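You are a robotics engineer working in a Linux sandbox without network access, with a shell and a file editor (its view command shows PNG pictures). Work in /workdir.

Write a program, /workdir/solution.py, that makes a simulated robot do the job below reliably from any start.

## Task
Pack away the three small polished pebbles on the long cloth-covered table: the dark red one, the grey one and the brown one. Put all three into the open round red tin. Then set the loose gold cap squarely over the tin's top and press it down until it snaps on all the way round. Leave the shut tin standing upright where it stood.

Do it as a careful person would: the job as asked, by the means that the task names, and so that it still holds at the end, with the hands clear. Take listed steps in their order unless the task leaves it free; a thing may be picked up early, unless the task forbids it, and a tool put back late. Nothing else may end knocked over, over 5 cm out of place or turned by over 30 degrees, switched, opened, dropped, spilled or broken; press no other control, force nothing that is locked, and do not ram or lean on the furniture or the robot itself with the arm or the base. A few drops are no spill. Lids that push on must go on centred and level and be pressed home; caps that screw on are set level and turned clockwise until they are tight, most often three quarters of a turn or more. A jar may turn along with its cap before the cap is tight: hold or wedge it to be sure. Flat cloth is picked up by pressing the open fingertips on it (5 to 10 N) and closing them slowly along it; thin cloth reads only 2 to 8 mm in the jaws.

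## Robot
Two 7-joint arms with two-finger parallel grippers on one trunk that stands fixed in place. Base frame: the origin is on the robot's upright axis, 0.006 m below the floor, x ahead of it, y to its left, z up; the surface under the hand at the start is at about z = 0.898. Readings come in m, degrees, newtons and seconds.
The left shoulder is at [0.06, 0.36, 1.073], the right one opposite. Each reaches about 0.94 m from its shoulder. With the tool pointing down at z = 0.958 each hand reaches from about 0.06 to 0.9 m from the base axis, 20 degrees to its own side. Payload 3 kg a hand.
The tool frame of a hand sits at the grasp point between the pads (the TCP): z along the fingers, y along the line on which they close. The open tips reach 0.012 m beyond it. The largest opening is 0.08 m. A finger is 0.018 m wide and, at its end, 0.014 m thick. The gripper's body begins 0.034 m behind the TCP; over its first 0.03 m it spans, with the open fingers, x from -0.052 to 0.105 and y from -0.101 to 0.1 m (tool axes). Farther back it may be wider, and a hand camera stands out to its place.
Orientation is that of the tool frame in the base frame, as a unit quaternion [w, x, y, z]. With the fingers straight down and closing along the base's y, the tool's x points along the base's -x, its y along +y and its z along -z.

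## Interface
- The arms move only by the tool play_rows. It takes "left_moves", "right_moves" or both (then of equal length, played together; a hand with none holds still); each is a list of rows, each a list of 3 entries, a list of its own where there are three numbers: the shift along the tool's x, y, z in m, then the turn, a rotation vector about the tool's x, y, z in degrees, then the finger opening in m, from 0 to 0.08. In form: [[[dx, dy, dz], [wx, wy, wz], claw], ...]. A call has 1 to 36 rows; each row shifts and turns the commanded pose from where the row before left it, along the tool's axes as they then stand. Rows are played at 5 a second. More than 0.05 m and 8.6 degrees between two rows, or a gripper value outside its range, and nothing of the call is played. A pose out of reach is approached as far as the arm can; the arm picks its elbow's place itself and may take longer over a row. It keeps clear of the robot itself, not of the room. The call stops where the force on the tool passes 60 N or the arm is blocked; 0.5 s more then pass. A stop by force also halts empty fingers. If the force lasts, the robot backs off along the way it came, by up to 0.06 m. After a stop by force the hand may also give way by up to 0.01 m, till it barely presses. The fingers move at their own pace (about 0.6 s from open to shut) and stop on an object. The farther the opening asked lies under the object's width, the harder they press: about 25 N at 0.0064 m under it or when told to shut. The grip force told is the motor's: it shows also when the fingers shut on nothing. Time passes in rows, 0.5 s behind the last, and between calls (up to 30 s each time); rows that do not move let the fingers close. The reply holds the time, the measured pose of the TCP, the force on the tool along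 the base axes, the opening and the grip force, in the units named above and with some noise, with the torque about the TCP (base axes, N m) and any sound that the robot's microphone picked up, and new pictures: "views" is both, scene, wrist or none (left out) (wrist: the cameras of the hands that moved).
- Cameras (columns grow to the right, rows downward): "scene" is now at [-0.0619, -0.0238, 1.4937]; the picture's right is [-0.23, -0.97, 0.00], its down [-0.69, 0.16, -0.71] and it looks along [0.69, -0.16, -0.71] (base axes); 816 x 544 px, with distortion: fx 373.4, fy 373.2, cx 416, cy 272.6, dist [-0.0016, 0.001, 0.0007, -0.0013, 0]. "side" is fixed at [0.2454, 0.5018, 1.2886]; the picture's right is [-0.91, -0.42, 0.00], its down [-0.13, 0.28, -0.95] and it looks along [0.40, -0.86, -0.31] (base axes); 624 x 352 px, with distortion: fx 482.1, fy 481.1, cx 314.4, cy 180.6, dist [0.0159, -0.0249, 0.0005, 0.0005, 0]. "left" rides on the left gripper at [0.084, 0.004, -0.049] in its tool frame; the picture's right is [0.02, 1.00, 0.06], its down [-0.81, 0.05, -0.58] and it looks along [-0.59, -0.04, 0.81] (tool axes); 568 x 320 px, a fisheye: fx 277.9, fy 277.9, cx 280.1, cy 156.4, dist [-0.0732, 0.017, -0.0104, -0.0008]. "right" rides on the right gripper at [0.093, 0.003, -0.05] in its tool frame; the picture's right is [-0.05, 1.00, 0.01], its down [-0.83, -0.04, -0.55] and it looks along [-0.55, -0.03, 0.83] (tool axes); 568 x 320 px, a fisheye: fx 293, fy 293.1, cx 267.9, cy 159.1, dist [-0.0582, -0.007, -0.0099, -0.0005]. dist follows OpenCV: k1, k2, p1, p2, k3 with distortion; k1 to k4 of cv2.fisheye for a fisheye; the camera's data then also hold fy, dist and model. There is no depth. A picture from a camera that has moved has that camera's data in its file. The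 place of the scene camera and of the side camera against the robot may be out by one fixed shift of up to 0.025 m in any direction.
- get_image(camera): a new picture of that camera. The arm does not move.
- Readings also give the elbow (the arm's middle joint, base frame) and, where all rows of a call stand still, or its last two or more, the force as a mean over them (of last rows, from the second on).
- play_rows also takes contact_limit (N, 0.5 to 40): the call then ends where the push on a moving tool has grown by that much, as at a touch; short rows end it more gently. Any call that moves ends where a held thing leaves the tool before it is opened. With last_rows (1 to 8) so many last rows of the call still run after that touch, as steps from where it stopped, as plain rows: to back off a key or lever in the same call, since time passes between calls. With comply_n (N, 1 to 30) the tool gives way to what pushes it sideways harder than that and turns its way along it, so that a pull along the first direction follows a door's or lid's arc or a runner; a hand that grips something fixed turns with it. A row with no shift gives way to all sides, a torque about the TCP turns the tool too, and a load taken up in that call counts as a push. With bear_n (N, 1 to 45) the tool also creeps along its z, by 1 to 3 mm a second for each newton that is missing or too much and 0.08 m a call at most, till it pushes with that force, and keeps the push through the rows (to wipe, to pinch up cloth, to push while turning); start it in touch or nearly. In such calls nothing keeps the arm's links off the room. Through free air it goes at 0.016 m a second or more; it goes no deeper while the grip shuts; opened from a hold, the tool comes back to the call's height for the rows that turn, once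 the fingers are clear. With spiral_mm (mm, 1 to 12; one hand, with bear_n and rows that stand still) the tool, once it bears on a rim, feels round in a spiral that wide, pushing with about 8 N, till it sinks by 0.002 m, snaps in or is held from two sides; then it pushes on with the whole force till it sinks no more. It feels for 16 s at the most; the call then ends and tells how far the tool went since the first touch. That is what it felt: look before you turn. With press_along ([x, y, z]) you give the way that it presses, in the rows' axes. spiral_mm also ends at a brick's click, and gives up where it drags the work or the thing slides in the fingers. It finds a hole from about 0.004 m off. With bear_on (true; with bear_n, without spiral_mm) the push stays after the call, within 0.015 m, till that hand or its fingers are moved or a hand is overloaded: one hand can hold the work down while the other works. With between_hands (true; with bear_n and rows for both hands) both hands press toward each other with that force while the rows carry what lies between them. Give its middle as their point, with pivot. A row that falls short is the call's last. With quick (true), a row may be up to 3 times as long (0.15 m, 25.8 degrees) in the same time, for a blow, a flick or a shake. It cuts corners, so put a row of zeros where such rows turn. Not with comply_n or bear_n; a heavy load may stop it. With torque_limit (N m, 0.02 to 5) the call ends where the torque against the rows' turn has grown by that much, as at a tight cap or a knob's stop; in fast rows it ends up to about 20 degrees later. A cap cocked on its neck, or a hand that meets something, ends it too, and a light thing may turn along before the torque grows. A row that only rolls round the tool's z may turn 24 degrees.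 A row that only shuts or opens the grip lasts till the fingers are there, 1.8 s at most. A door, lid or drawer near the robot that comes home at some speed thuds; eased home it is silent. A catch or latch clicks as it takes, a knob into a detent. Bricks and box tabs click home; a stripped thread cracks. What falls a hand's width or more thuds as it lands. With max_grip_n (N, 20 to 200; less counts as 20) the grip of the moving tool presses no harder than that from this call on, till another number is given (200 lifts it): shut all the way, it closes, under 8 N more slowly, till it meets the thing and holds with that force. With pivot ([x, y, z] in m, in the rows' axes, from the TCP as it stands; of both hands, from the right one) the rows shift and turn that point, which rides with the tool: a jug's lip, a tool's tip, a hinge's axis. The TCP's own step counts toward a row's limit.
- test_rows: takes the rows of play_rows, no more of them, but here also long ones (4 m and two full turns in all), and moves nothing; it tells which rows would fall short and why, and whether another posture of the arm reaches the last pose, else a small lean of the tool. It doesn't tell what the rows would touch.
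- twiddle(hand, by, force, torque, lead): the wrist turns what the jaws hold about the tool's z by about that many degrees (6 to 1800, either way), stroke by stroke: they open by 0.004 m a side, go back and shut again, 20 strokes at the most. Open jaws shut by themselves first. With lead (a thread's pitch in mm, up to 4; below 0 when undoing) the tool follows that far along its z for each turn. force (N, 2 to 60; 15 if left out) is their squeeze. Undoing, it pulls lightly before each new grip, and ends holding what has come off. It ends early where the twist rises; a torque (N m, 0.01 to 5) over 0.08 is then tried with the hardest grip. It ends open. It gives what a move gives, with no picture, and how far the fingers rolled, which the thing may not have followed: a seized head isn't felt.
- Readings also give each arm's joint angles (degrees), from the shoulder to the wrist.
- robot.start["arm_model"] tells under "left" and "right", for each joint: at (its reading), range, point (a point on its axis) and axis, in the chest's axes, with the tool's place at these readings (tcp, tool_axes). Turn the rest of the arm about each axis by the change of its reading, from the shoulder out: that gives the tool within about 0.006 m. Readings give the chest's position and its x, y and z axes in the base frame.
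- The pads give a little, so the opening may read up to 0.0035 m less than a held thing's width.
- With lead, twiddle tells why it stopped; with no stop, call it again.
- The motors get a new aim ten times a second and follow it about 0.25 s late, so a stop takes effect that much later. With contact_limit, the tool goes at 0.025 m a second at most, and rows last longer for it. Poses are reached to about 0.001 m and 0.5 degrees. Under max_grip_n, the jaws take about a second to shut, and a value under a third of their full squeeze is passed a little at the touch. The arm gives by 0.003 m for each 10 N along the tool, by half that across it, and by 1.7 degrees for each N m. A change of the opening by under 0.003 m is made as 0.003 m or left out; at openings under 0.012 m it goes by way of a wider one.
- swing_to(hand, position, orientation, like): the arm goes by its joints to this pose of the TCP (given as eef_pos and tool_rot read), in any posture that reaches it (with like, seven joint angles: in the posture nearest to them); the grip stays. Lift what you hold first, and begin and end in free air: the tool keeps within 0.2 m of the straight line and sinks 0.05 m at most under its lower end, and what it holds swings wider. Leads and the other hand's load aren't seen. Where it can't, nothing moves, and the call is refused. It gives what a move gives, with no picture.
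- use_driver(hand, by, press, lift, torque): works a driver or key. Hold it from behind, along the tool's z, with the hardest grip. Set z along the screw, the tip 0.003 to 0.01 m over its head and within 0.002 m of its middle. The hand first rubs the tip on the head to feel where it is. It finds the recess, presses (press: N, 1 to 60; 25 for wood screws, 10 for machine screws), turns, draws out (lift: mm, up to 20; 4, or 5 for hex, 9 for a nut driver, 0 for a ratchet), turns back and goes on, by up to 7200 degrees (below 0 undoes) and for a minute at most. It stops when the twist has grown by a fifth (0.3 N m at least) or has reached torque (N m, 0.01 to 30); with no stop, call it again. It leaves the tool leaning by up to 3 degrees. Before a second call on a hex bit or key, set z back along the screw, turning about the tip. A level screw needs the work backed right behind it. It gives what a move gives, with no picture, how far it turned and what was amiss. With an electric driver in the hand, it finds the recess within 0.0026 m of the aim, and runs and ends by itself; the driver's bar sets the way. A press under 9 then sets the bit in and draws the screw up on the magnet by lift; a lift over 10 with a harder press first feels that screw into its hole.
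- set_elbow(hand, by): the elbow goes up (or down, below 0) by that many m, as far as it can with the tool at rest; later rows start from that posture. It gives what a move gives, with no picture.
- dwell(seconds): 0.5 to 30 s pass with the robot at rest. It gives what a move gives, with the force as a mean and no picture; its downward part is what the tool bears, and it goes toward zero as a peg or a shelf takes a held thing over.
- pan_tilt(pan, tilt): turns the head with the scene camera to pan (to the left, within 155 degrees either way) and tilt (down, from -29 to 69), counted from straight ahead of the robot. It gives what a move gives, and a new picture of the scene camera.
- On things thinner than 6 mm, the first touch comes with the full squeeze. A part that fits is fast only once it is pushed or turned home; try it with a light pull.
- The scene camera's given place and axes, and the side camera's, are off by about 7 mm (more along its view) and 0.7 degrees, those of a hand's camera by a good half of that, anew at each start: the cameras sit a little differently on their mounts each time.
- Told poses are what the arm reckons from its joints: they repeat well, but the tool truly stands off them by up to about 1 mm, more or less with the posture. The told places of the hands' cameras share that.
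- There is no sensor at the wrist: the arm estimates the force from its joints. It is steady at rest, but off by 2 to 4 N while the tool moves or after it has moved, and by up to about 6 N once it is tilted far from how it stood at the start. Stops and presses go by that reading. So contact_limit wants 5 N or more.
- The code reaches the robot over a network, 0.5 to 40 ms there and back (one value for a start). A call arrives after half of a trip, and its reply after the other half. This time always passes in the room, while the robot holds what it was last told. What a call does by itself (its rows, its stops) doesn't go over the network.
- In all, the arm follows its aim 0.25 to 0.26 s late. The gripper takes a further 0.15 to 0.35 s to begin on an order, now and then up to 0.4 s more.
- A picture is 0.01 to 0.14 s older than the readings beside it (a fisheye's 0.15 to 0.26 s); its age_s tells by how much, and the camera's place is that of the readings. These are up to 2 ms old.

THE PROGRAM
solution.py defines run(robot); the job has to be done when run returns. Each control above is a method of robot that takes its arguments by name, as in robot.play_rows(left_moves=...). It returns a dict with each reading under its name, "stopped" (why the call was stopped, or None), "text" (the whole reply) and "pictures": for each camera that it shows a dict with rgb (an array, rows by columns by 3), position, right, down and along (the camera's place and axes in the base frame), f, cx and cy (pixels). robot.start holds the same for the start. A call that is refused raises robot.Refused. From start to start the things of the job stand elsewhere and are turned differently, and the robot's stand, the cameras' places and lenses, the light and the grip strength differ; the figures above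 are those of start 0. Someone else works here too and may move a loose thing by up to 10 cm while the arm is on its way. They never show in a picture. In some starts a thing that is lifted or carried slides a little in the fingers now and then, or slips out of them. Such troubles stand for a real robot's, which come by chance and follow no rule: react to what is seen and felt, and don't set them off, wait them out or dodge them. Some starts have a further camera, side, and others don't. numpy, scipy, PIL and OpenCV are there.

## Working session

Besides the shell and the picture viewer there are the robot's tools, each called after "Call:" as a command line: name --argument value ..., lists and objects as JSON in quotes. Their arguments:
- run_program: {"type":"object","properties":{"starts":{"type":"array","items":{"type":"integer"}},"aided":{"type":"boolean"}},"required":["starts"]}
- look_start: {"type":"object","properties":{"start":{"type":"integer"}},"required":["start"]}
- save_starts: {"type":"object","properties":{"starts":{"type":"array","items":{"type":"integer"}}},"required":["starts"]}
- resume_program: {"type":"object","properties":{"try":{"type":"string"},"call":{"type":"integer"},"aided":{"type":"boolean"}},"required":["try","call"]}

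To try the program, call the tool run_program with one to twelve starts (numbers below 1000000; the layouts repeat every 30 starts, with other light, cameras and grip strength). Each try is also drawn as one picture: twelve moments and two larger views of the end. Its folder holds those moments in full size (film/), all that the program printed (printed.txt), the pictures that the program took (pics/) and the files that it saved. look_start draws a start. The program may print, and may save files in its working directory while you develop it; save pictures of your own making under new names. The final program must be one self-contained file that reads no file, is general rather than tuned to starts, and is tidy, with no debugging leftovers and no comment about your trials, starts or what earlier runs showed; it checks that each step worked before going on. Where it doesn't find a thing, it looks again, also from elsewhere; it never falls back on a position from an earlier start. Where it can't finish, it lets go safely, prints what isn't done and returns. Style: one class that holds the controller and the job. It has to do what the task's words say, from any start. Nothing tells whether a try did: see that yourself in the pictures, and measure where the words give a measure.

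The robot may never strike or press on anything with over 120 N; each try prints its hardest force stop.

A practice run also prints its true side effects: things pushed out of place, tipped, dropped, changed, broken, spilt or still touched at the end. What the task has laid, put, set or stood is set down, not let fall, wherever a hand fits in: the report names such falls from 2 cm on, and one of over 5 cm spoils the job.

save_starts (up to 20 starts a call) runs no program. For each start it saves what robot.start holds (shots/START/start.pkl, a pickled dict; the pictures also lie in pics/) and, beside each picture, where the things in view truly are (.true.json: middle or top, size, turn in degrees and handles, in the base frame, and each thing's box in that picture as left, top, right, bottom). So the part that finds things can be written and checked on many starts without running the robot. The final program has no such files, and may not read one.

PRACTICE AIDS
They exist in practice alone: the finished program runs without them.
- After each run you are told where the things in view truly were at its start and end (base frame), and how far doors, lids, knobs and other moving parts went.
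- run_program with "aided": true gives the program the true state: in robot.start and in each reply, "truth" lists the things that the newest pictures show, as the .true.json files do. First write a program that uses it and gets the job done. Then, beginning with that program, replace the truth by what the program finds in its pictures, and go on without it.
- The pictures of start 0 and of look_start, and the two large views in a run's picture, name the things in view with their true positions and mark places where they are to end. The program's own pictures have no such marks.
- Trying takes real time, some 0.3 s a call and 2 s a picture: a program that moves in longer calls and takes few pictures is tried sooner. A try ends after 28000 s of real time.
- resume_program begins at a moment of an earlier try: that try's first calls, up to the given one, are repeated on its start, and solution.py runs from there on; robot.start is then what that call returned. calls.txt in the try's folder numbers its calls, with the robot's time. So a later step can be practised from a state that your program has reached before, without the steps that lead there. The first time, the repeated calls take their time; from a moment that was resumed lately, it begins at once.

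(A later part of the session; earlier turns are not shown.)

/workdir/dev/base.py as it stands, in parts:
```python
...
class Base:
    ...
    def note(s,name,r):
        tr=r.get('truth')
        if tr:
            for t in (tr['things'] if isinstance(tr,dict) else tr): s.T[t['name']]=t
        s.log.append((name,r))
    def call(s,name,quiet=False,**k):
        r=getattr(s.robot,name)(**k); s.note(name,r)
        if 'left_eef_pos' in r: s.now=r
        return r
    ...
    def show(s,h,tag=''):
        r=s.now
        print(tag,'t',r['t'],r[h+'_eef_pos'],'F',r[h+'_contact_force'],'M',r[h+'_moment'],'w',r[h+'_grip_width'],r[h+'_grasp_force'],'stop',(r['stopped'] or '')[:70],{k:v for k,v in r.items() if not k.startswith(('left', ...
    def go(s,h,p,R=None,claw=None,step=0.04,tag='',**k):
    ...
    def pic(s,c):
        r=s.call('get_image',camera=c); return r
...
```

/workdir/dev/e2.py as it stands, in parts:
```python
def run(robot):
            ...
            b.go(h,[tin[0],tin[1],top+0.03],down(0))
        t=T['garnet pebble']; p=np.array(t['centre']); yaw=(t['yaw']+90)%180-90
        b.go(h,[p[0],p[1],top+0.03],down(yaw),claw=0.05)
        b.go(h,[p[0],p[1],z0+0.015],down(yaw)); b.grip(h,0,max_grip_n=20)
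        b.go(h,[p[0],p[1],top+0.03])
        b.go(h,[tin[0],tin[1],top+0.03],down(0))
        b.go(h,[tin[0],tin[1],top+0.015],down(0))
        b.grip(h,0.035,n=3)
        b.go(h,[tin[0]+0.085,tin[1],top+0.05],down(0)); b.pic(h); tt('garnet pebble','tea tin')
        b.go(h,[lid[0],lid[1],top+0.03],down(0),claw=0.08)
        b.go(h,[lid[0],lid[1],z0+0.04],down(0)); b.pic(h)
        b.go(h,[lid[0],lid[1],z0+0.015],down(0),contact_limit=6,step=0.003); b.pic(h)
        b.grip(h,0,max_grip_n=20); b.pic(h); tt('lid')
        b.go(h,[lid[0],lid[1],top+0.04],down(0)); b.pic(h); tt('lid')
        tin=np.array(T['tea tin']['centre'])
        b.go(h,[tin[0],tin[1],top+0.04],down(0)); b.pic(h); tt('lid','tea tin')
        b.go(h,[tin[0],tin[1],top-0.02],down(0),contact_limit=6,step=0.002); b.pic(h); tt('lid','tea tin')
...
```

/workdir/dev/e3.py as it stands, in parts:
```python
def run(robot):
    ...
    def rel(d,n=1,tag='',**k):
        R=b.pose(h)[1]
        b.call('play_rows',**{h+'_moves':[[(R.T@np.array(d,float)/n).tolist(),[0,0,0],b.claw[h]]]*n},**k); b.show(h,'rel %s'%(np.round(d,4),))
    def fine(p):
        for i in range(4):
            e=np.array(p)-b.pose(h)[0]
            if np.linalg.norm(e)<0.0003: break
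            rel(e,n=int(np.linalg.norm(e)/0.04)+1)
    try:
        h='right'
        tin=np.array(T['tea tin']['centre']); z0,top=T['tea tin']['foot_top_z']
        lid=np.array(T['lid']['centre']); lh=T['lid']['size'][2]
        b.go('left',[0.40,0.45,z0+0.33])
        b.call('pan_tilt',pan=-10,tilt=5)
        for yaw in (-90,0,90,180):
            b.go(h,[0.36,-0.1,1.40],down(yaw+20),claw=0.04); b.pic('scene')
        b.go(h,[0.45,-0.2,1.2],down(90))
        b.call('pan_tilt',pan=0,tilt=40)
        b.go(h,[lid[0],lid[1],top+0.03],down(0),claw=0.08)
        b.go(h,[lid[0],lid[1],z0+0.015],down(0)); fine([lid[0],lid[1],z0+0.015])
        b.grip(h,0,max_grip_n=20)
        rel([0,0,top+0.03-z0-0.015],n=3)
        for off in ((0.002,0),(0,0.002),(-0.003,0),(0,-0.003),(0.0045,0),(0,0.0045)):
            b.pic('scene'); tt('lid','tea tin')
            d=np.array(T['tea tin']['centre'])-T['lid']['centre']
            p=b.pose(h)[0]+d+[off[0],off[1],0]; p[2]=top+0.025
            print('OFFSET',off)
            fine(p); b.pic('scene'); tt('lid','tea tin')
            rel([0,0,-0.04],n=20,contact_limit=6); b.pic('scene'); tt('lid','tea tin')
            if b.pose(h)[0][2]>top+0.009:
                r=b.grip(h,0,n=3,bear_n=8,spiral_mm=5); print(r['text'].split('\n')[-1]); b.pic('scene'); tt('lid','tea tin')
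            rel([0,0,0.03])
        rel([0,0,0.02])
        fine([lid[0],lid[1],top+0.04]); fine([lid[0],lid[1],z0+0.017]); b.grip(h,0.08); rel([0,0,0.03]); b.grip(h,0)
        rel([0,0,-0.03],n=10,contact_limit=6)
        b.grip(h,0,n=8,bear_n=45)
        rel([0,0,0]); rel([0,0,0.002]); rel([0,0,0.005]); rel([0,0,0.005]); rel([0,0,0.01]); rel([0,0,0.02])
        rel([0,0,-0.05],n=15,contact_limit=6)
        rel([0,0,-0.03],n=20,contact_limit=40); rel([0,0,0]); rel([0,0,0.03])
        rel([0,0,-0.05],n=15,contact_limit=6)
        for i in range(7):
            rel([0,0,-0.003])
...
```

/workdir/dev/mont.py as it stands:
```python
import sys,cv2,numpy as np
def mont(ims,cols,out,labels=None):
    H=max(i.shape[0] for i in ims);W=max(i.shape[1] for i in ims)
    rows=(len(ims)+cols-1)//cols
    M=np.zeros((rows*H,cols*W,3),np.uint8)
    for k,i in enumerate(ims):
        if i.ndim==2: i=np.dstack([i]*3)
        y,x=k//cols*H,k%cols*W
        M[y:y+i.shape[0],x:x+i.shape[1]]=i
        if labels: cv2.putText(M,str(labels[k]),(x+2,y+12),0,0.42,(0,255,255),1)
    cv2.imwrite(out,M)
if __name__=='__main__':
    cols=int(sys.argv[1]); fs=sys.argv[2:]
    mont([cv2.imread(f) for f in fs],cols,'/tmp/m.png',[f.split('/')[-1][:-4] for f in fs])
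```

View /tmp/m.png

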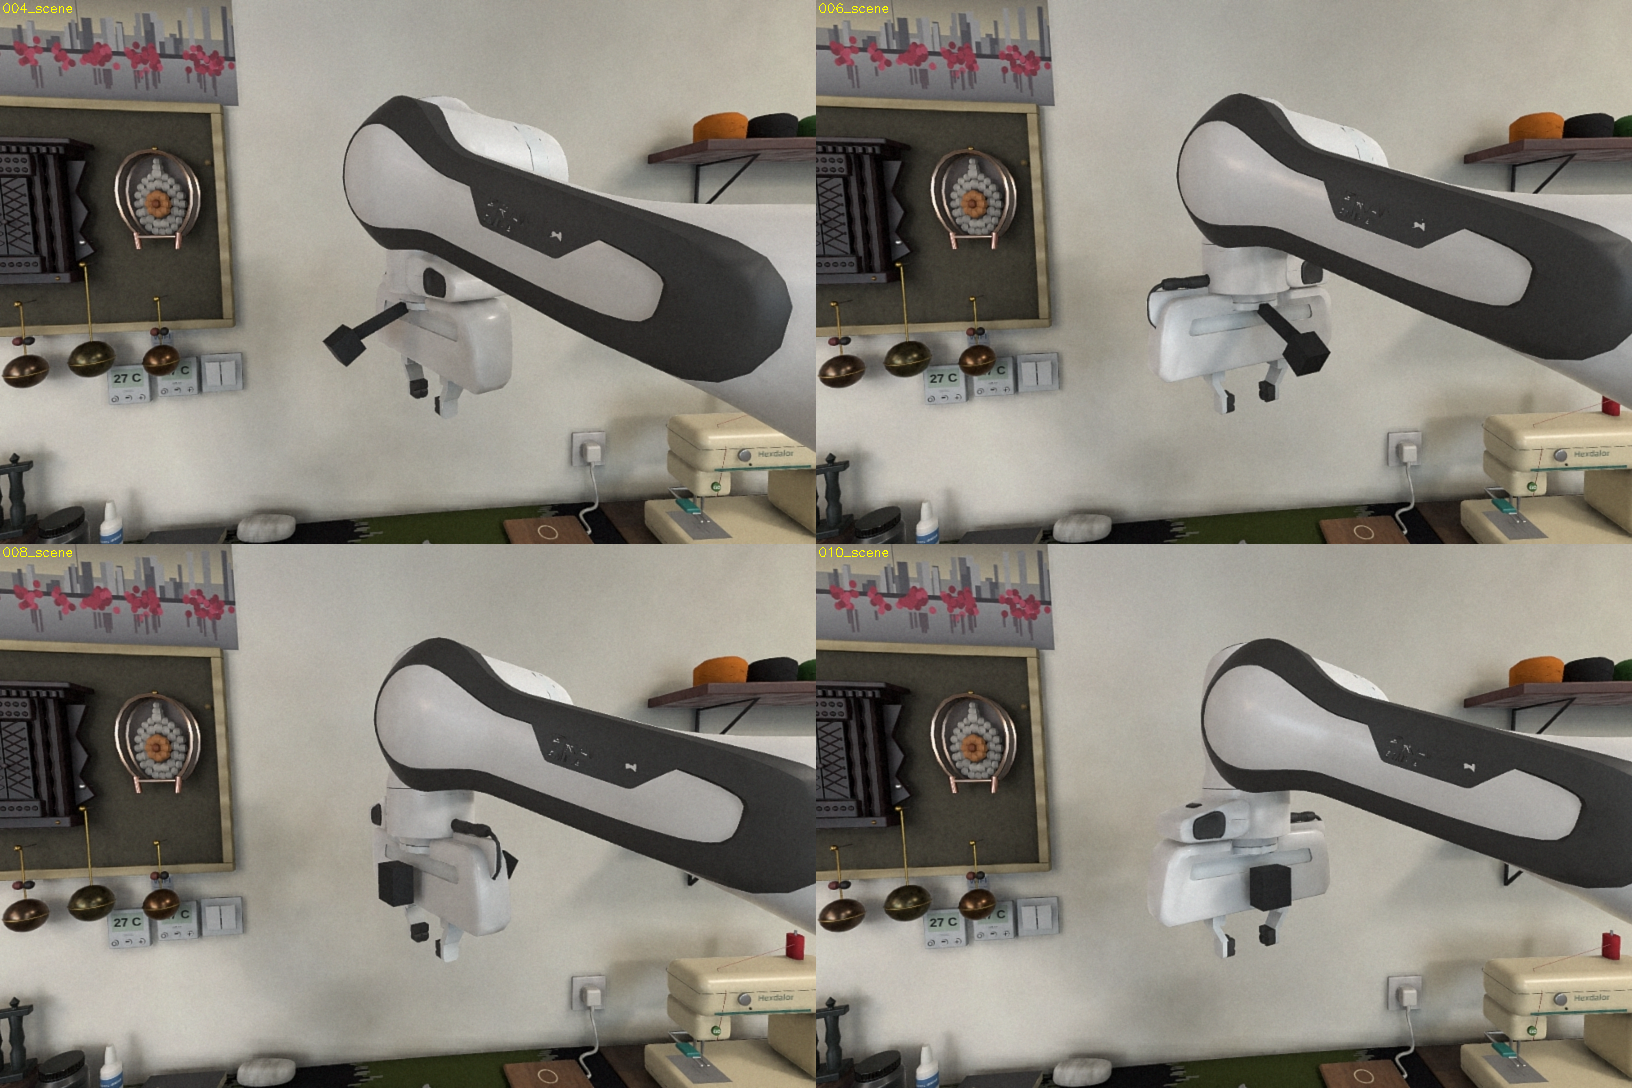

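```bash
cd /workdir; python3 - <<'E'
s=open('dev/base.py').read()
s=s.replace("for t in (tr['things'] if isinstance(tr,dict) else tr): s.T[t['name']]=t","for t in tr:\n                if t['name']!='lid' or (t['size'][0]>0.05 and t['centre'][1]<0.45): s.T[t['name']]=t")
s=s.replace(",'M',r[h+'_moment']",",'M',r[h+'_moment']")
open('dev/base.py','w').write(s)
s=open('dev/e3.py').read()
a=s.index("        b.call('pan_tilt',pan=-10"); b=s.index("        b.call('pan_tilt',pan=0")
s=s[:a]+s[b:]
a=s.index("        rel([0,0,0.02])\n"); b=s.index("    finally")
s=s[:a]+s[b:]
s=s.replace("b.pic('scene')","b.pic(h)").replace("range(4)","range(2)").replace("<0.0003","<0.0005")
open('dev/e3.py','w').write(s)
E
cat dev/base.py dev/e3.py > solution.py
```

```text
(no output)
```

Call:
run_program --starts '[18]' --aided true

```text
start 18: the program ran to its end; ended at 83 s after 61 calls; force stops 0; side effects: tea tin/cap is still touched; picture: runs/005_start18/film.png
truly, at the start (base frame, m): garnet pebble middle [0.545, -0.136, 0.922], turned 160.0 degrees; tea tin middle [0.549, 0.022, 0.954], turned 123.0 degrees; quartz pebble middle [0.75, -0.169, 0.921], turned 145.0 degrees; jasper pebble middle [0.753, -0.045, 0.921], turned 42.0 degrees; lid middle [0.659, -0.261, 0.921], turned -4.0 degrees; wall switch craft lamp rocker middle [0.898, 0.228, 1.261], turned to 5.0 degrees (shut -5.0, open 5.0)
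truly, at the end (base frame, m): garnet pebble middle [0.545, -0.136, 0.922], turned 160.0 degrees; tea tin middle [0.55, 0.024, 0.954], turned 122.0 degrees; quartz pebble middle [0.75, -0.169, 0.921], turned 145.0 degrees; jasper pebble middle [0.753, -0.045, 0.921], turned 42.0 degrees; lid middle [0.553, 0.024, 1.027], turned -1.0 degrees; letter middle [0.753, 0.129, 0.914], its own corners [[0.681, 0.036, 0.914], [0.8, 0.021, 0.914], [0.825, 0.222, 0.914], [0.706, 0.237, 0.914]], 100% lying open; wrapped bundle middle [0.863, 0.156, 0.931], turned -10.0 degrees; lid middle [0.644, 0.735, 1.147], turned -25.0 degrees; book middle [0.671, 0.429, 0.931], turned 17.0 degrees; key ring middle [0.698, 0.402, 0.948], turned 45.0 degrees; book middle [0.691, 0.419, 0.919], turned 13.0 degrees; diary middle [0.847, 0.323, 0.923], turned -8.0 degrees; book middle [0.717, 0.424, 0.941], turned 10.0 degrees; water bottle middle [0.644, 0.735, 1.032], turned -25.0 degrees
truly, parts that move: wall switch craft lamp rocker turns from -5 (shut) to 5 (open) degrees: 5 at the start, 5 to 5 on the way, 5 at the end; sewing machine presser foot lever slides from 0 (shut) to 14 (open) mm: 0 at the start, 0 to 0 on the way, 0 at the end; sewing machine needle bar slides from 0 (shut) to 19 (open) mm: 0 at the start, 0 to 0 on the way, 0 at the end; sewing machine start button slides from 0 (shut) to 3 (open) mm: -0 at the start, -0 to -0 on the way, -0 at the end
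   0.03] t 49.3 [0.5486, 0.0214, 1.0367] F [-0.3, 0.0, -1.2] M [0.06, 0.06, -0.07] w 0.0648 16.6 stop  {}
   TRUTH [('lid', [0.548, 0.022, 1.031], 5), ('tea tin', [0.547, 0.022, 0.954], 0)]
OFFSET (0.0045, 0)
rel [ 0.0035  0.     -0.0167] t 50.0 [0.5522, 0.0217, 1.0204] F [-0.4, 0.1, -0.3] M [0.0, -0.1, -0.03] w 0.0648 16.6 stop  {}
rel [-0.0001 -0.0003 -0.0004] t 50.8 [0.5522, 0.0211, 1.0197] F [-0.4, 0.2, -1.2] M [0.0, -0.04, -0.11] w 0.0648 17.0 stop  {}
   TRUTH [('lid', [0.552, 0.021, 1.014], 5), ('tea tin', [0.547, 0.022, 0.954], 0)]
rel [ 0.    0.   -0.04] t 53.1 [0.5523, 0.0207, 1.0068] F [0.0, 0.4, -0.3] M [0.01, 0.0, -0.07] w 0.0648 16.6 stop stopped in row 9 (right hand): the force on the tool changed by as muc {}
   TRUTH [('lid', [0.552, 0.021, 1.001], 5), ('tea tin', [0.547, 0.022, 0.954], 0)]
grip 0 t 60.6 [0.5491, 0.0226, 1.0007] F [0.1, 0.9, 1.1] M [-0.15, 0.1, 0.01] w 0.0648 17.0 stop stopped in row 3 (right hand): it sank and bears again, or is held fro {'the right tool went since the first touch': [-0.0033, 0.002, -0.0062]}
stopped in row 3 (right hand): it sank and bears again, or is held from two sides; the commanded pose is now the measured one
   TRUTH [('lid', [0.549, 0.023, 0.995], 8), ('tea tin', [0.548, 0.023, 0.954], 0)]
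rel [0.   0.   0.03] t 61.4 [0.5493, 0.0223, 1.03] F [0.6, -1.2, -1.4] M [0.15, -0.04, -0.05] w 0.0648 16.4 stop  {}
   TRUTH [('lid', [0.549, 0.022, 1.025], 8), ('tea tin', [0.548, 0.023, 0.954], 0)]
OFFSET (0, 0.0045)
rel [-0.001   0.0055 -0.01  ] t 62.1 [0.5482, 0.0279, 1.0209] F [0.1, -1.7, 0.2] M [0.16, 0.1, 0.02] w 0.0648 16.1 stop  {}
rel [ 0.0001 -0.0001 -0.0009] t 62.9 [0.5481, 0.0278, 1.0196] F [0.1, -1.8, 0.4] M [0.21, 0.13, 0.07] w 0.0648 16.5 stop  {}
   TRUTH [('lid', [0.548, 0.028, 1.014], 8), ('tea tin', [0.548, 0.023, 0.954], 0)]
rel [ 0.    0.   -0.04] t 64.9 [0.5494, 0.0284, 1.0119] F [-0.5, 0.2, 0.1] M [-0.25, -0.12, 0.01] w 0.0648 16.5 stop stopped in row 7 (right hand): the force on the tool changed by as muc {}
   TRUTH [('lid', [0.549, 0.029, 1.006], 7), ('tea tin', [0.548, 0.023, 0.954], 0)]
grip 0 t 82.0 [0.5532, 0.0248, 1.0078] F [1.7, 1.6, 8.1] M [-0.05, 0.19, -0.06] w 0.0648 16.1 stop  {'the right tool went since the first touch': [0.004, -0.0038, -0.0044]}
head pan, tilt: [0.0, 40.0]
   TRUTH [('lid', [0.553, 0.025, 1.002], 2), ('tea tin', [0.55, 0.024, 0.955], 1)]
rel [0.   0.   0.03] t 82.8 [0.5526, 0.0244, 1.0324] F [-0.7, 0.4, 0.1] M [-0.05, 0.02, -0.02] w 0.0648 16.2 stop  {}
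```

```bash
cd /workdir/runs/005_start18; sed -e 's/ M \[[^]]*\]//' -e 's/stopped in row.*hand)//' printed.txt | cut -c1-150 | grep -E 'OFFSET|TRUTH|-0.04|grip' | sed -n '3,26p'
```

```text
OFFSET (0.002, 0)
   TRUTH [('lid', [0.552, 0.022, 1.013], 0), ('tea tin', [0.549, 0.022, 0.954], 0)]
rel [ 0.    0.   -0.04] t 15.7 [0.5523, 0.0221, 1.0095] F [-0.5, 0.1, 0.1] w 0.0653 17.5 stop : the force on the tool changed by as muc {}
   TRUTH [('lid', [0.552, 0.022, 1.003], 0), ('tea tin', [0.549, 0.022, 0.954], 0)]
grip 0 t 20.1 [0.5529, 0.0217, 1.0035] F [-1.7, 0.5, 0.2] w 0.0651 17.5 stop : it sank and bears again, or is held fro {'the right tool went since the
   TRUTH [('lid', [0.553, 0.022, 0.997], 16), ('tea tin', [0.548, 0.022, 0.954], 0)]
   TRUTH [('lid', [0.553, 0.022, 1.027], 16), ('tea tin', [0.548, 0.022, 0.954], 0)]
OFFSET (0, 0.002)
   TRUTH [('lid', [0.548, 0.024, 1.013], 16), ('tea tin', [0.548, 0.022, 0.954], 0)]
rel [ 0.    0.   -0.04] t 23.8 [0.549, 0.0237, 1.0172] F [-0.2, 0.0, 0.8] w 0.0651 17.0 stop : the force on the tool changed by as muc {}
   TRUTH [('lid', [0.549, 0.024, 1.011], 14), ('tea tin', [0.548, 0.022, 0.954], 0)]
grip 0 t 26.5 [0.5476, 0.0239, 1.0104] F [0.4, -0.8, 0.2] w 0.0651 17.1 stop : it sank and bears again, or is held fro {'the right tool went since the
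   TRUTH [('lid', [0.548, 0.024, 1.004], 2), ('tea tin', [0.548, 0.022, 0.954], 0)]
   TRUTH [('lid', [0.548, 0.024, 1.034], 2), ('tea tin', [0.548, 0.022, 0.954], 0)]
OFFSET (-0.003, 0)
   TRUTH [('lid', [0.545, 0.022, 1.013], 2), ('tea tin', [0.548, 0.022, 0.954], 0)]
rel [ 0.    0.   -0.04] t 30.7 [0.546, 0.0217, 1.0101] F [-1.2, 0.1, 1.7] w 0.0651 17.1 stop : the force on the tool changed by as muc {}
   TRUTH [('lid', [0.546, 0.022, 1.004], 2), ('tea tin', [0.548, 0.022, 0.954], 0)]
grip 0 t 37.7 [0.5471, 0.0202, 1.0023] F [-0.7, -1.4, 0.2] w 0.065 17.3 stop : it sank and bears again, or is held fro {'the right tool went since the
   TRUTH [('lid', [0.547, 0.021, 0.996], 13), ('tea tin', [0.549, 0.021, 0.954], 0)]
   TRUTH [('lid', [0.547, 0.021, 1.026], 13), ('tea tin', [0.549, 0.021, 0.954], 0)]
OFFSET (0, -0.003)
   TRUTH [('lid', [0.549, 0.017, 1.013], 13), ('tea tin', [0.549, 0.021, 0.954], 0)]
rel [ 0.    0.   -0.04] t 41.6 [0.5489, 0.0175, 1.0145] F [0.3, -1.6, -0.4] w 0.065 16.7 stop : the force on the tool changed by as muc {}
```

```bash
cd /workdir
cat > dev/collect.py <<'E'
import numpy as np, pickle
from scipy.spatial.transform import Rotation as Rot
def axes(yaw,pitch):
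    return Rot.from_euler('ZY',[yaw,-pitch],degrees=True).as_matrix()@np.diag([-1.,1,-1])
class C:
    def __init__(s,robot):
        s.robot=robot; s.now=robot.start; s.T={}; s.views=[]; s.aim={}
        for h in('left','right'):
            q=s.now[h+'_tool_rot']; R=Rot.from_quat(q,scalar_first=True).as_matrix()
            s.aim[h]=np.array([*s.now[h+'_eef_pos'],np.degrees(np.arctan2(-R[0,1],R[1,1])),0])
        s.note(robot.start,'start')
    def note(s,r,tag):
        for t in r.get('truth') or []:
            if t['name']!='lid' or (t['size'][0]>0.05 and t['centre'][1]<0.3): s.T[t['name']]=t
        for c,p in r.get('pictures',{}).items():
            s.views.append(dict(p,cam=c,tag=tag,now={k:v for k,v in s.now.items() if k not in('pictures','text','truth')}))
    def go(s,h,*t):
        t=np.array(t,float); a=s.aim[h]; d=t-a
        n=int(max(np.linalg.norm(d[:3])/0.045,np.linalg.norm(d[3:])/8))+1
        rows=[]
        for i in range(n):
            p,q=a+d*i/n,a+d*(i+1)/n; R=axes(*p[3:])
            rows.append([(R.T@(q-p)[:3]).tolist(),Rot.from_matrix(R.T@axes(*q[3:])).as_rotvec(degrees=True).tolist(),0.08])
        rows+=[[[0,0,0],[0,0,0],0.08]]*2
        for i in range(0,len(rows),36):
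            s.now=s.robot.play_rows(**{h+'_moves':rows[i:i+36]})
        s.aim[h]=t
        e=np.array(s.now[h+'_eef_pos'])-t[:3]
        if np.linalg.norm(e)>0.003 or s.now['stopped']:
            print('SHORT',h,t,e,s.now['text'].split('\n')[-1]); s.aim[h][:3]=s.now[h+'_eef_pos']
            R=Rot.from_quat(s.now[h+'_tool_rot'],scalar_first=True).as_matrix()
            y,p,_=Rot.from_matrix(R@np.diag([-1.,1,-1])).as_euler('ZYX',degrees=True); s.aim[h][3:]=y,-p
    def pic(s,c,tag): s.note(s.robot.get_image(camera=c),tag)
def run(robot):
    c=C(robot); T=c.T
    try:
        z0,top=T['tea tin']['foot_top_z']
        zs=min(c.aim['left'][2],c.aim['right'][2])
        S={'left':1,'right':-1}
        for h,s in S.items(): c.go(h,0.38,s*0.34,zs,0,0); c.pic(h,'P')
        c.note(robot.pan_tilt(pan=0,tilt=40),'scene')
        for h,s in S.items():
            c.go(h,0.46,s*0.22,zs,0,-12); c.pic(h,'A')
            c.go(h,0.60,s*0.18,z0+0.25,0,-12); c.pic(h,'B')
            c.go(h,0.60,s*0.08,z0+0.22,s*70,0); c.pic(h,'C')
            c.go(h,0.56,s*0.02,z0+0.15,0,0); c.pic(h,'E')
            c.go(h,0.62,s*0.16,z0+0.22,-s*110,0); c.pic(h,'D')
            c.go(h,0.38,s*0.34,z0+0.3,0,0)
        c.pic('scene','scene')
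        for h,s in S.items():
            sh=np.array([0.06,s*0.36])
            for n in('garnet pebble','quartz pebble','jasper pebble','lid','tea tin'):
                if n not in T: print('no',n); continue
                p=np.array(T[n]['centre'])
                if (p[1]>0)!=(s>0): continue
                d=p[:2]-sh; r=np.linalg.norm(d); az=np.degrees(np.arctan2(d[1],d[0]))
                if r>0.72: yaw,pitch=az-s*180,(-20 if r<0.8 else -35)
                else: yaw,pitch=az,0
                a=c.aim[h]; mid=sh+d/r*0.5
                if abs(yaw-a[3])>60: c.go(h,*mid,z0+0.18,a[3],0); c.go(h,*mid,z0+0.18,yaw,pitch)
                c.go(h,p[0],p[1],z0+0.14,yaw,pitch); c.pic(h,n+' hi')
                if r<0.72:
                    c.go(h,p[0],p[1],z0+0.14,yaw-s*90,pitch); c.pic(h,n+' hi2')
                if 'pebble' in n and np.linalg.norm(p[:2]-T['tea tin']['centre'][:2])>0.17 and r<0.72:
                    a=c.aim[h].copy()
                    c.go(h,p[0],p[1],z0+0.06,*a[3:]); c.pic(h,n+' lo'); c.go(h,*a)
            a=c.aim[h]; c.go(h,0.5,s*0.2,z0+0.2,a[3],0); c.go(h,0.38,s*0.34,z0+0.3,0,0)
        c.pic('scene','scene')
    finally:
        pickle.dump(dict(views=c.views,T=T,T0=robot.start['truth'],model=robot.start['arm_model']),open('data.pkl','wb'))
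E
python3 - <<'E'
s=open('/workdir/dev/collect.py').read()
s=s.replace("dict(p,cam=c,tag=tag,","dict(p,cam=c,tag=tag,T=dict(s.T),")
open('/workdir/dev/collect.py','w').write(s)
E
cp dev/collect.py solution.py
```

```text
(no output)
```

Call:
run_program --starts '[2,4,7,12,13,14]' --aided true

```text
start 2: the program ran to its end; ended at 94 s after 60 calls; force stops 0; side effects: none; picture: runs/006_start2/film.png
truly, at the start (base frame, m): garnet pebble middle [0.535, 0.068, 1.002], turned -120.0 degrees; tea tin middle [0.528, -0.013, 1.038], turned 167.0 degrees; quartz pebble middle [0.542, 0.157, 1.001], turned -107.0 degrees; jasper pebble middle [0.762, 0.102, 1.002], turned -178.0 degrees; lid middle [0.735, -0.191, 1.001], turned 5.0 degrees; wall switch craft lamp rocker middle [0.933, 0.368, 1.377], turned to 5.0 degrees (shut -5.0, open 5.0); copper round bell middle [0.891, 0.492, 1.43], turned to -0.0 degrees (shut -14.0, open 14.0)
truly, at the end (base frame, m): garnet pebble middle [0.535, 0.068, 1.002], turned -120.0 degrees; tea tin middle [0.528, -0.013, 1.038], turned 167.0 degrees; quartz pebble middle [0.542, 0.157, 1.001], turned -107.0 degrees; jasper pebble middle [0.762, 0.102, 1.002], turned -178.0 degrees; key ring middle [0.659, 0.512, 1.031], turned 2.0 degrees; book middle [0.69, 0.516, 1.024], turned -33.0 degrees; book middle [0.659, 0.556, 1.012], turned -26.0 degrees
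truly, parts that move: wall switch craft lamp rocker turns from -5 (shut) to 5 (open) degrees: 5 at the start, 5 to 5 on the way, 5 at the end; copper round bell turns from -14 (shut) to 14 (open) degrees: -0 at the start, -0 to -0 on the way, -0 at the end; wall switch living lamp rocker turns from -5 (shut) to 5 (open) degrees: 5 at the start, 5 to 5 on the way, 5 at the end; floor heating thermostat plus button slides from 0 (shut) to 3 (open) mm: -0 at the start, -0 to -0 on the way, -0 at the end

start 4: the program ran to its end; ended at 98 s after 68 calls; force stops 0; side effects: none; picture: runs/006_start4/film.png
truly, at the start (base frame, m): garnet pebble middle [0.636, -0.201, 0.898], turned -25.0 degrees; tea tin middle [0.675, 0.175, 0.926], turned -112.0 degrees; quartz pebble middle [0.534, 0.365, 0.897], turned -35.0 degrees; jasper pebble middle [0.593, 0.385, 0.897], turned -63.0 degrees; wall switch craft lamp rocker middle [0.849, 0.474, 1.233], turned to 5.0 degrees (shut -5.0, open 5.0); wall switch living lamp rocker middle [0.846, 0.504, 1.233], turned to 5.0 degrees (shut -5.0, open 5.0); lid middle [0.698, -0.051, 0.896], turned 4.0 degrees; key ring middle [0.611, 0.564, 0.924], turned -22.0 degrees; letter middle [0.727, 0.35, 0.889], its own corners [[0.674, 0.247, 0.889], [0.793, 0.255, 0.889], [0.78, 0.454, 0.889], [0.661, 0.446, 0.889]], 100% lying open; book middle [0.64, 0.556, 0.917], turned -57.0 degrees; book middle [0.627, 0.578, 0.894], turned -54.0 degrees; book middle [0.628, 0.6, 0.906], turned -50.0 degrees; air conditioning thermostat minus button middle [0.826, 0.667, 1.193], slid to -0.0 (shut 0.0, open 0.003); wrapped bundle middle [0.828, 0.397, 0.905], turned 1.0 degrees; charging pad middle [0.813, -0.191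, 0.895], turned 6.0 degrees; large round bell middle [0.791, 0.705, 1.288], turned to 0.0 degrees (shut -14.0, open 14.0)
truly, at the end (base frame, m): garnet pebble middle [0.636, -0.201, 0.898], turned -25.0 degrees; tea tin middle [0.675, 0.175, 0.926], turned -112.0 degrees; quartz pebble middle [0.534, 0.365, 0.897], turned -35.0 degrees; jasper pebble middle [0.593, 0.385, 0.897], turned -63.0 degrees; stiff felt patch middle [0.587, -0.465, 0.891], turned 61.0 degrees; sewing machine start button middle [0.74, -0.474, 1.051], slid to -0.0 (shut 0.0, open 0.003); key ring middle [0.611, 0.564, 0.924], turned -22.0 degrees; stiff felt patch middle [0.548, -0.601, 0.891], turned 12.0 degrees; sewing machine presser foot lever middle [0.76, -0.439, 1.007], slid to 0.0 (shut 0.0, open 0.014); book middle [0.64, 0.556, 0.917], turned -57.0 degrees
truly, parts that move: wall switch craft lamp rocker turns from -5 (shut) to 5 (open) degrees: 5 at the start, 5 to 5 on the way, 5 at the end; wall switch living lamp rocker turns from -5 (shut) to 5 (open) degrees: 5 at the start, 5 to 5 on the way, 5 at the end; air conditioning thermostat minus button slides from 0 (shut) to 3 (open) mm: -0 at the start, -0 to -0 on the way, -0 at the end; large round bell turns from -14 (shut) to 14 (open) degrees: 0 at the start, 0 to 0 on the way, 0 at the end; sewing machine start button slides from 0 (shut) to 3 (open) mm: -0 at the start, -0 to -0 on the way, -0 at the end; sewing machine presser foot lever slides from 0 (shut) to 14 (open) mm: 0 at the start, 0 to 0 on the way, 0 at the end; floor heating thermostat plus button slides from 0 (shut) to 3 (open) mm: -0 at the start, -0 to -0 on the way, -0 at the end; sewing machine needle bar slides from 0 (shut) to 19 (open)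 mm: 0 at the start, 0 to 0 on the way, 0 at the end

start 7: the program ran to its end; ended at 99 s after 58 calls; force stops 0; side effects: none; picture: runs/006_start7/film.png
truly, at the start (base frame, m): garnet pebble middle [0.828, 0.112, 0.929], turned -71.0 degrees; tea tin middle [0.604, -0.12, 0.963], turned -25.0 degrees; quartz pebble middle [0.864, 0.079, 0.928], turned 60.0 degrees; jasper pebble middle [0.678, 0.305, 0.928], turned 154.0 degrees; lid middle [0.749, -0.086, 0.928], turned 8.0 degrees
truly, at the end (base frame, m): garnet pebble middle [0.828, 0.112, 0.929], turned -71.0 degrees; tea tin middle [0.604, -0.12, 0.963], turned -25.0 degrees; quartz pebble middle [0.864, 0.079, 0.928], turned 60.0 degrees; jasper pebble middle [0.678, 0.305, 0.928], turned 154.0 degrees; stiff felt patch middle [0.616, -0.512, 0.922], turned -44.0 degrees
truly, parts that move: wall switch craft lamp rocker turns from -5 (shut) to 5 (open) degrees: 5 at the start, 5 to 5 on the way, 5 at the end; sewing machine presser foot lever slides from 0 (shut) to 14 (open) mm: 0 at the start, 0 to 0 on the way, 0 at the end; sewing machine start button slides from 0 (shut) to 3 (open) mm: -0 at the start, -0 to -0 on the way, -0 at the end; sewing machine needle bar slides from 0 (shut) to 19 (open) mm: 0 at the start, 0 to 0 on the way, 0 at the end; wall switch living lamp rocker turns from -5 (shut) to 5 (open) degrees: 5 at the start, 5 to 5 on the way, 5 at the end; floor heating thermostat plus button slides from 0 (shut) to 3 (open) mm: -0 at the start, -0 to -0 on the way, -0 at the end

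start 12: the program ran to its end; ended at 101 s after 68 calls; force stops 0; side effects: none; picture: runs/006_start12/film.png
truly, at the start (base frame, m): garnet pebble middle [0.582, -0.221, 1.03], turned 54.0 degrees; tea tin middle [0.667, 0.068, 1.067], turned -95.0 degrees; quartz pebble middle [0.756, 0.243, 1.029], turned 113.0 degrees; jasper pebble middle [0.726, 0.402, 1.029], turned 128.0 degrees; lid middle [0.748, -0.164, 1.029], turned 0.0 degrees
truly, at the end (base frame, m): garnet pebble middle [0.582, -0.221, 1.03], turned 54.0 degrees; tea tin middle [0.667, 0.068, 1.067], turned -95.0 degrees; quartz pebble middle [0.756, 0.243, 1.029], turned 113.0 degrees; jasper pebble middle [0.726, 0.402, 1.029], turned 128.0 degrees; stiff felt patch middle [0.506, -0.631, 1.022], turned 2.0 degrees
truly, parts that move: wall switch craft lamp rocker turns from -5 (shut) to 5 (open) degrees: 5 at the start, 5 to 5 on the way, 5 at the end; wall switch living lamp rocker turns from -5 (shut) to 5 (open) degrees: 5 at the start, 5 to 5 on the way, 5 at the end; floor heating thermostat plus button slides from 0 (shut) to 3 (open) mm: -0 at the start, -0 to -0 on the way, -0 at the end; floor heating thermostat minus button slides from 0 (shut) to 3 (open) mm: -0 at the start, -0 to -0 on the way, -0 at the end; sewing machine presser foot lever slides from 0 (shut) to 16 (open) mm: 0 at the start, 0 to 0 on the way, 0 at the end

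start 13: the program ran to its end; ended at 98 s after 62 calls; force stops 0; side effects: none; picture: runs/006_start13/film.png
truly, at the start (base frame, m): garnet pebble middle [0.673, -0.382, 1.02], turned 126.0 degrees; tea tin middle [0.774, -0.024, 1.053], turned -79.0 degrees; quartz pebble middle [0.628, -0.11, 1.019], turned 29.0 degrees; jasper pebble middle [0.68, -0.017, 1.019], turned 37.0 degrees
truly, at the end (base frame, m): garnet pebble middle [0.673, -0.382, 1.02], turned 126.0 degrees; tea tin middle [0.774, -0.024, 1.053], turned -79.0 degrees; quartz pebble middle [0.628, -0.11, 1.019], turned 29.0 degrees; jasper pebble middle [0.68, -0.017, 1.019], turned 37.0 degrees; key ring middle [0.712, 0.458, 1.049], turned -20.0 degrees
truly, parts that move: wall switch craft lamp rocker turns from -5 (shut) to 5 (open) degrees: 5 at the start, 5 to 5 on the way, 5 at the end; wall switch living lamp rocker turns from -5 (shut) to 5 (open) degrees: 5 at the start, 5 to 5 on the way, 5 at the end; sewing machine presser foot lever slides from 0 (shut) to 15 (open) mm: 0 at the start, 0 to 0 on the way, 0 at the end; sewing machine start button slides from 0 (shut) to 3 (open) mm: -0 at the start, -0 to -0 on the way, -0 at the end; sewing machine needle bar slides from 0 (shut) to 21 (open) mm: 0 at the start, 0 to 0 on the way, 0 at the end

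start 14: the program ran to its end; ended at 102 s after 65 calls; force stops 0; side effects: none; picture: runs/006_start14/film.png
truly, at the start (base frame, m): garnet pebble middle [0.784, -0.174, 1.012], turned -90.0 degrees; tea tin middle [0.505, -0.049, 1.049], turned -175.0 degrees; quartz pebble middle [0.592, -0.199, 1.011], turned -164.0 degrees; jasper pebble middle [0.57, 0.173, 1.011], turned 7.0 degrees; sewing machine start button middle [0.631, -0.692, 1.184], slid to -0.0 (shut 0.0, open 0.003); lid middle [0.682, -0.222, 1.011], turned -7.0 degrees; sewing machine presser foot lever middle [0.66, -0.656, 1.135], slid to 0.0 (shut 0.0, open 0.016); letter middle [0.772, 0.223, 1.003], its own corners [[0.694, 0.119, 1.003], [0.827, 0.105, 1.003], [0.85, 0.328, 1.003], [0.717, 0.342, 1.003]], 100% lying open; charging pad middle [0.766, -0.392, 1.01], turned -4.0 degrees; sewing machine needle bar middle [0.668, -0.697, 1.136], slid to 0.0 (shut 0.0, open 0.021)
truly, at the end (base frame, m): garnet pebble middle [0.784, -0.174, 1.012], turned -90.0 degrees; tea tin middle [0.505, -0.049, 1.049], turned -175.0 degrees; quartz pebble middle [0.592, -0.199, 1.011], turned -164.0 degrees; jasper pebble middle [0.57, 0.173, 1.011], turned 7.0 degrees; key ring middle [0.644, 0.495, 1.043], turned -19.0 degrees; stiff felt patch middle [0.443, -0.615, 1.004], turned -48.0 degrees; book middle [0.675, 0.488, 1.035], turned -54.0 degrees; lid middle [0.682, -0.222, 1.011], turned -7.0 degrees; book middle [0.657, 0.512, 1.009], turned -51.0 degrees; book middle [0.658, 0.536, 1.023], turned -47.0 degrees; sewing machine start button middle [0.631, -0.692, 1.184], slid to -0.0 (shut 0.0, open 0.003)
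truly, parts that move: sewing machine start button slides from 0 (shut) to 3 (open) mm: -0 at the start, -0 to -0 on the way, -0 at the end; sewing machine presser foot lever slides from 0 (shut) to 16 (open) mm: 0 at the start, 0 to 0 on the way, 0 at the end; sewing machine needle bar slides from 0 (shut) to 21 (open) mm: 0 at the start, 0 to 0 on the way, 0 at the end; wall switch craft lamp rocker turns from -5 (shut) to 5 (open) degrees: 5 at the start, 5 to 5 on the way, 5 at the end; wall switch living lamp rocker turns from -5 (shut) to 5 (open) degrees: 5 at the start, 5 to 5 on the way, 5 at the end; floor heating thermostat plus button slides from 0 (shut) to 3 (open) mm: -0 at the start, -0 to -0 on the way, -0 at the end; floor heating thermostat minus button slides from 0 (shut) to 3 (open) mm: -0 at the start, -0 to -0 on the way, -0 at the end
```

```bash
cd /workdir; cat runs/006*/printed.txt | cut -c1-260; cat > dev/geo.py <<'E'
import numpy as np,cv2,pickle,sys
sys.path.insert(0,'/workdir/dev')
from mont import mont
def project(v,P):
    R=np.array([v['right'],v['down'],v['along']]); c=(P-v['position'])@R.T
    r=np.hypot(c[...,0],c[...,1])+1e-9; th=np.arctan2(r,c[...,2]); k=v['dist']
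    if v['model']=='fisheye': d=th*(1+k[0]*th**2+k[1]*th**4+k[2]*th**6+k[3]*th**8)
    else: t=np.tan(np.minimum(th,1.3)); d=t*(1+k[0]*t*t+k[1]*t**4)
    d=np.where(th<1.2,d,99)
    return np.stack([v['cx']+v['f']*d*c[...,0]/r,v['cy']+v['fy']*d*c[...,1]/r],-1).astype(np.float32)
def ortho(v,z,x0,x1,y0,y1,s):
    X,Y=np.meshgrid(np.arange(x1,x0,-s),np.arange(y1,y0,-s),indexing='ij')
    return cv2.remap(v['rgb'],project(v,np.dstack([X,Y,X*0+z])),None,cv2.INTER_LINEAR)
E
python3 - <<'E'
import sys; sys.path.insert(0,'dev')
from geo import *
D=pickle.load(open('runs/006_start12/data.pkl','rb'))
z0=D['T']['lid']['foot_top_z'][0]
V=[v for v in D['views'] if v['tag'] in 'ABCDE' or (v['tag']=='scene') ][:11]+[v for v in D['views'] if v['tag']=='P'][:1]
mont([cv2.convertScaleAbs(ortho(v,z0,0.35,1.0,-0.55,0.55,0.002)[...,::-1],alpha=1.5) for v in V],3,'/tmp/m.png',[v['cam']+v['tag'] for v in V])
E
```

```text
(no output)
```

View /tmp/m.png

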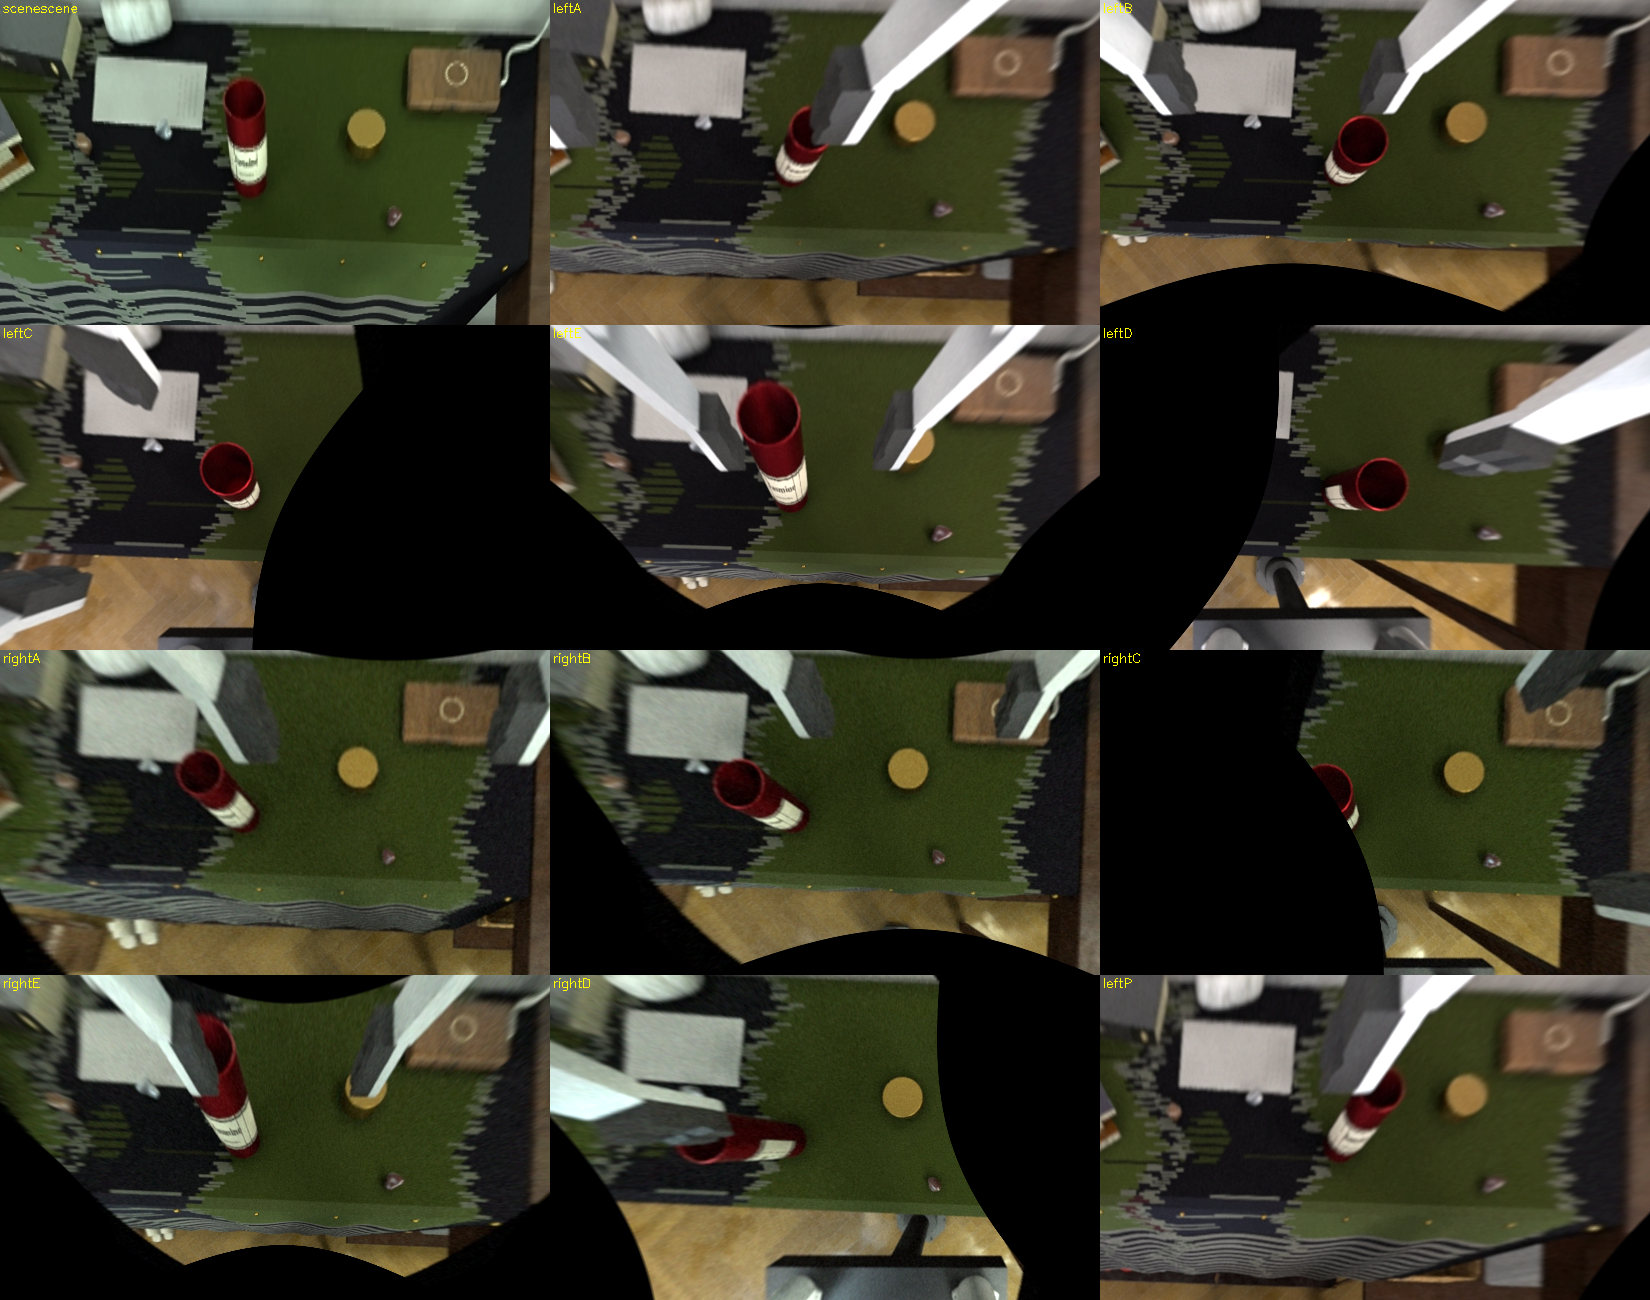

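```bash
cd /workdir; python3 - <<'E'
import sys,glob; sys.path.insert(0,'dev')
from geo import *
ims=[];lab=[]
for f in sorted(glob.glob('runs/006*/data.pkl')):
    D=pickle.load(open(f,'rb')); T=D['T']
    for n in ('garnet pebble','jasper pebble','quartz pebble'):
        p=T[n]['centre']
        h='left' if p[1]>0 else 'right'
        V=[v for v in D['views'] if v['cam']==h and v['tag']=='B']+[v for v in D['views'] if v['tag'].startswith(n)]
        V=[V[0],V[1],V[-1]]
        for v in V:
            ims.append(cv2.convertScaleAbs(ortho(v,p[2],p[0]-0.035,p[0]+0.035,p[1]-0.035,p[1]+0.035,0.0005)[...,::-1],alpha=1.5)); lab.append(f.split('/')[1][9:]+' '+v['tag'][-3:])
    for n in ('lid','tea tin'):
        p=T[n]['centre']; v=[v for v in D['views'] if v['tag'].startswith(n)][0]
        ims.append(cv2.convertScaleAbs(ortho(v,T[n]['foot_top_z'][1],p[0]-0.049,p[0]+0.049,p[1]-0.049,p[1]+0.049,0.0007)[...,::-1],alpha=1.5)); lab.append('')
mont(ims,11,'/tmp/m.png',lab)
E
```

```text
(no output)
```

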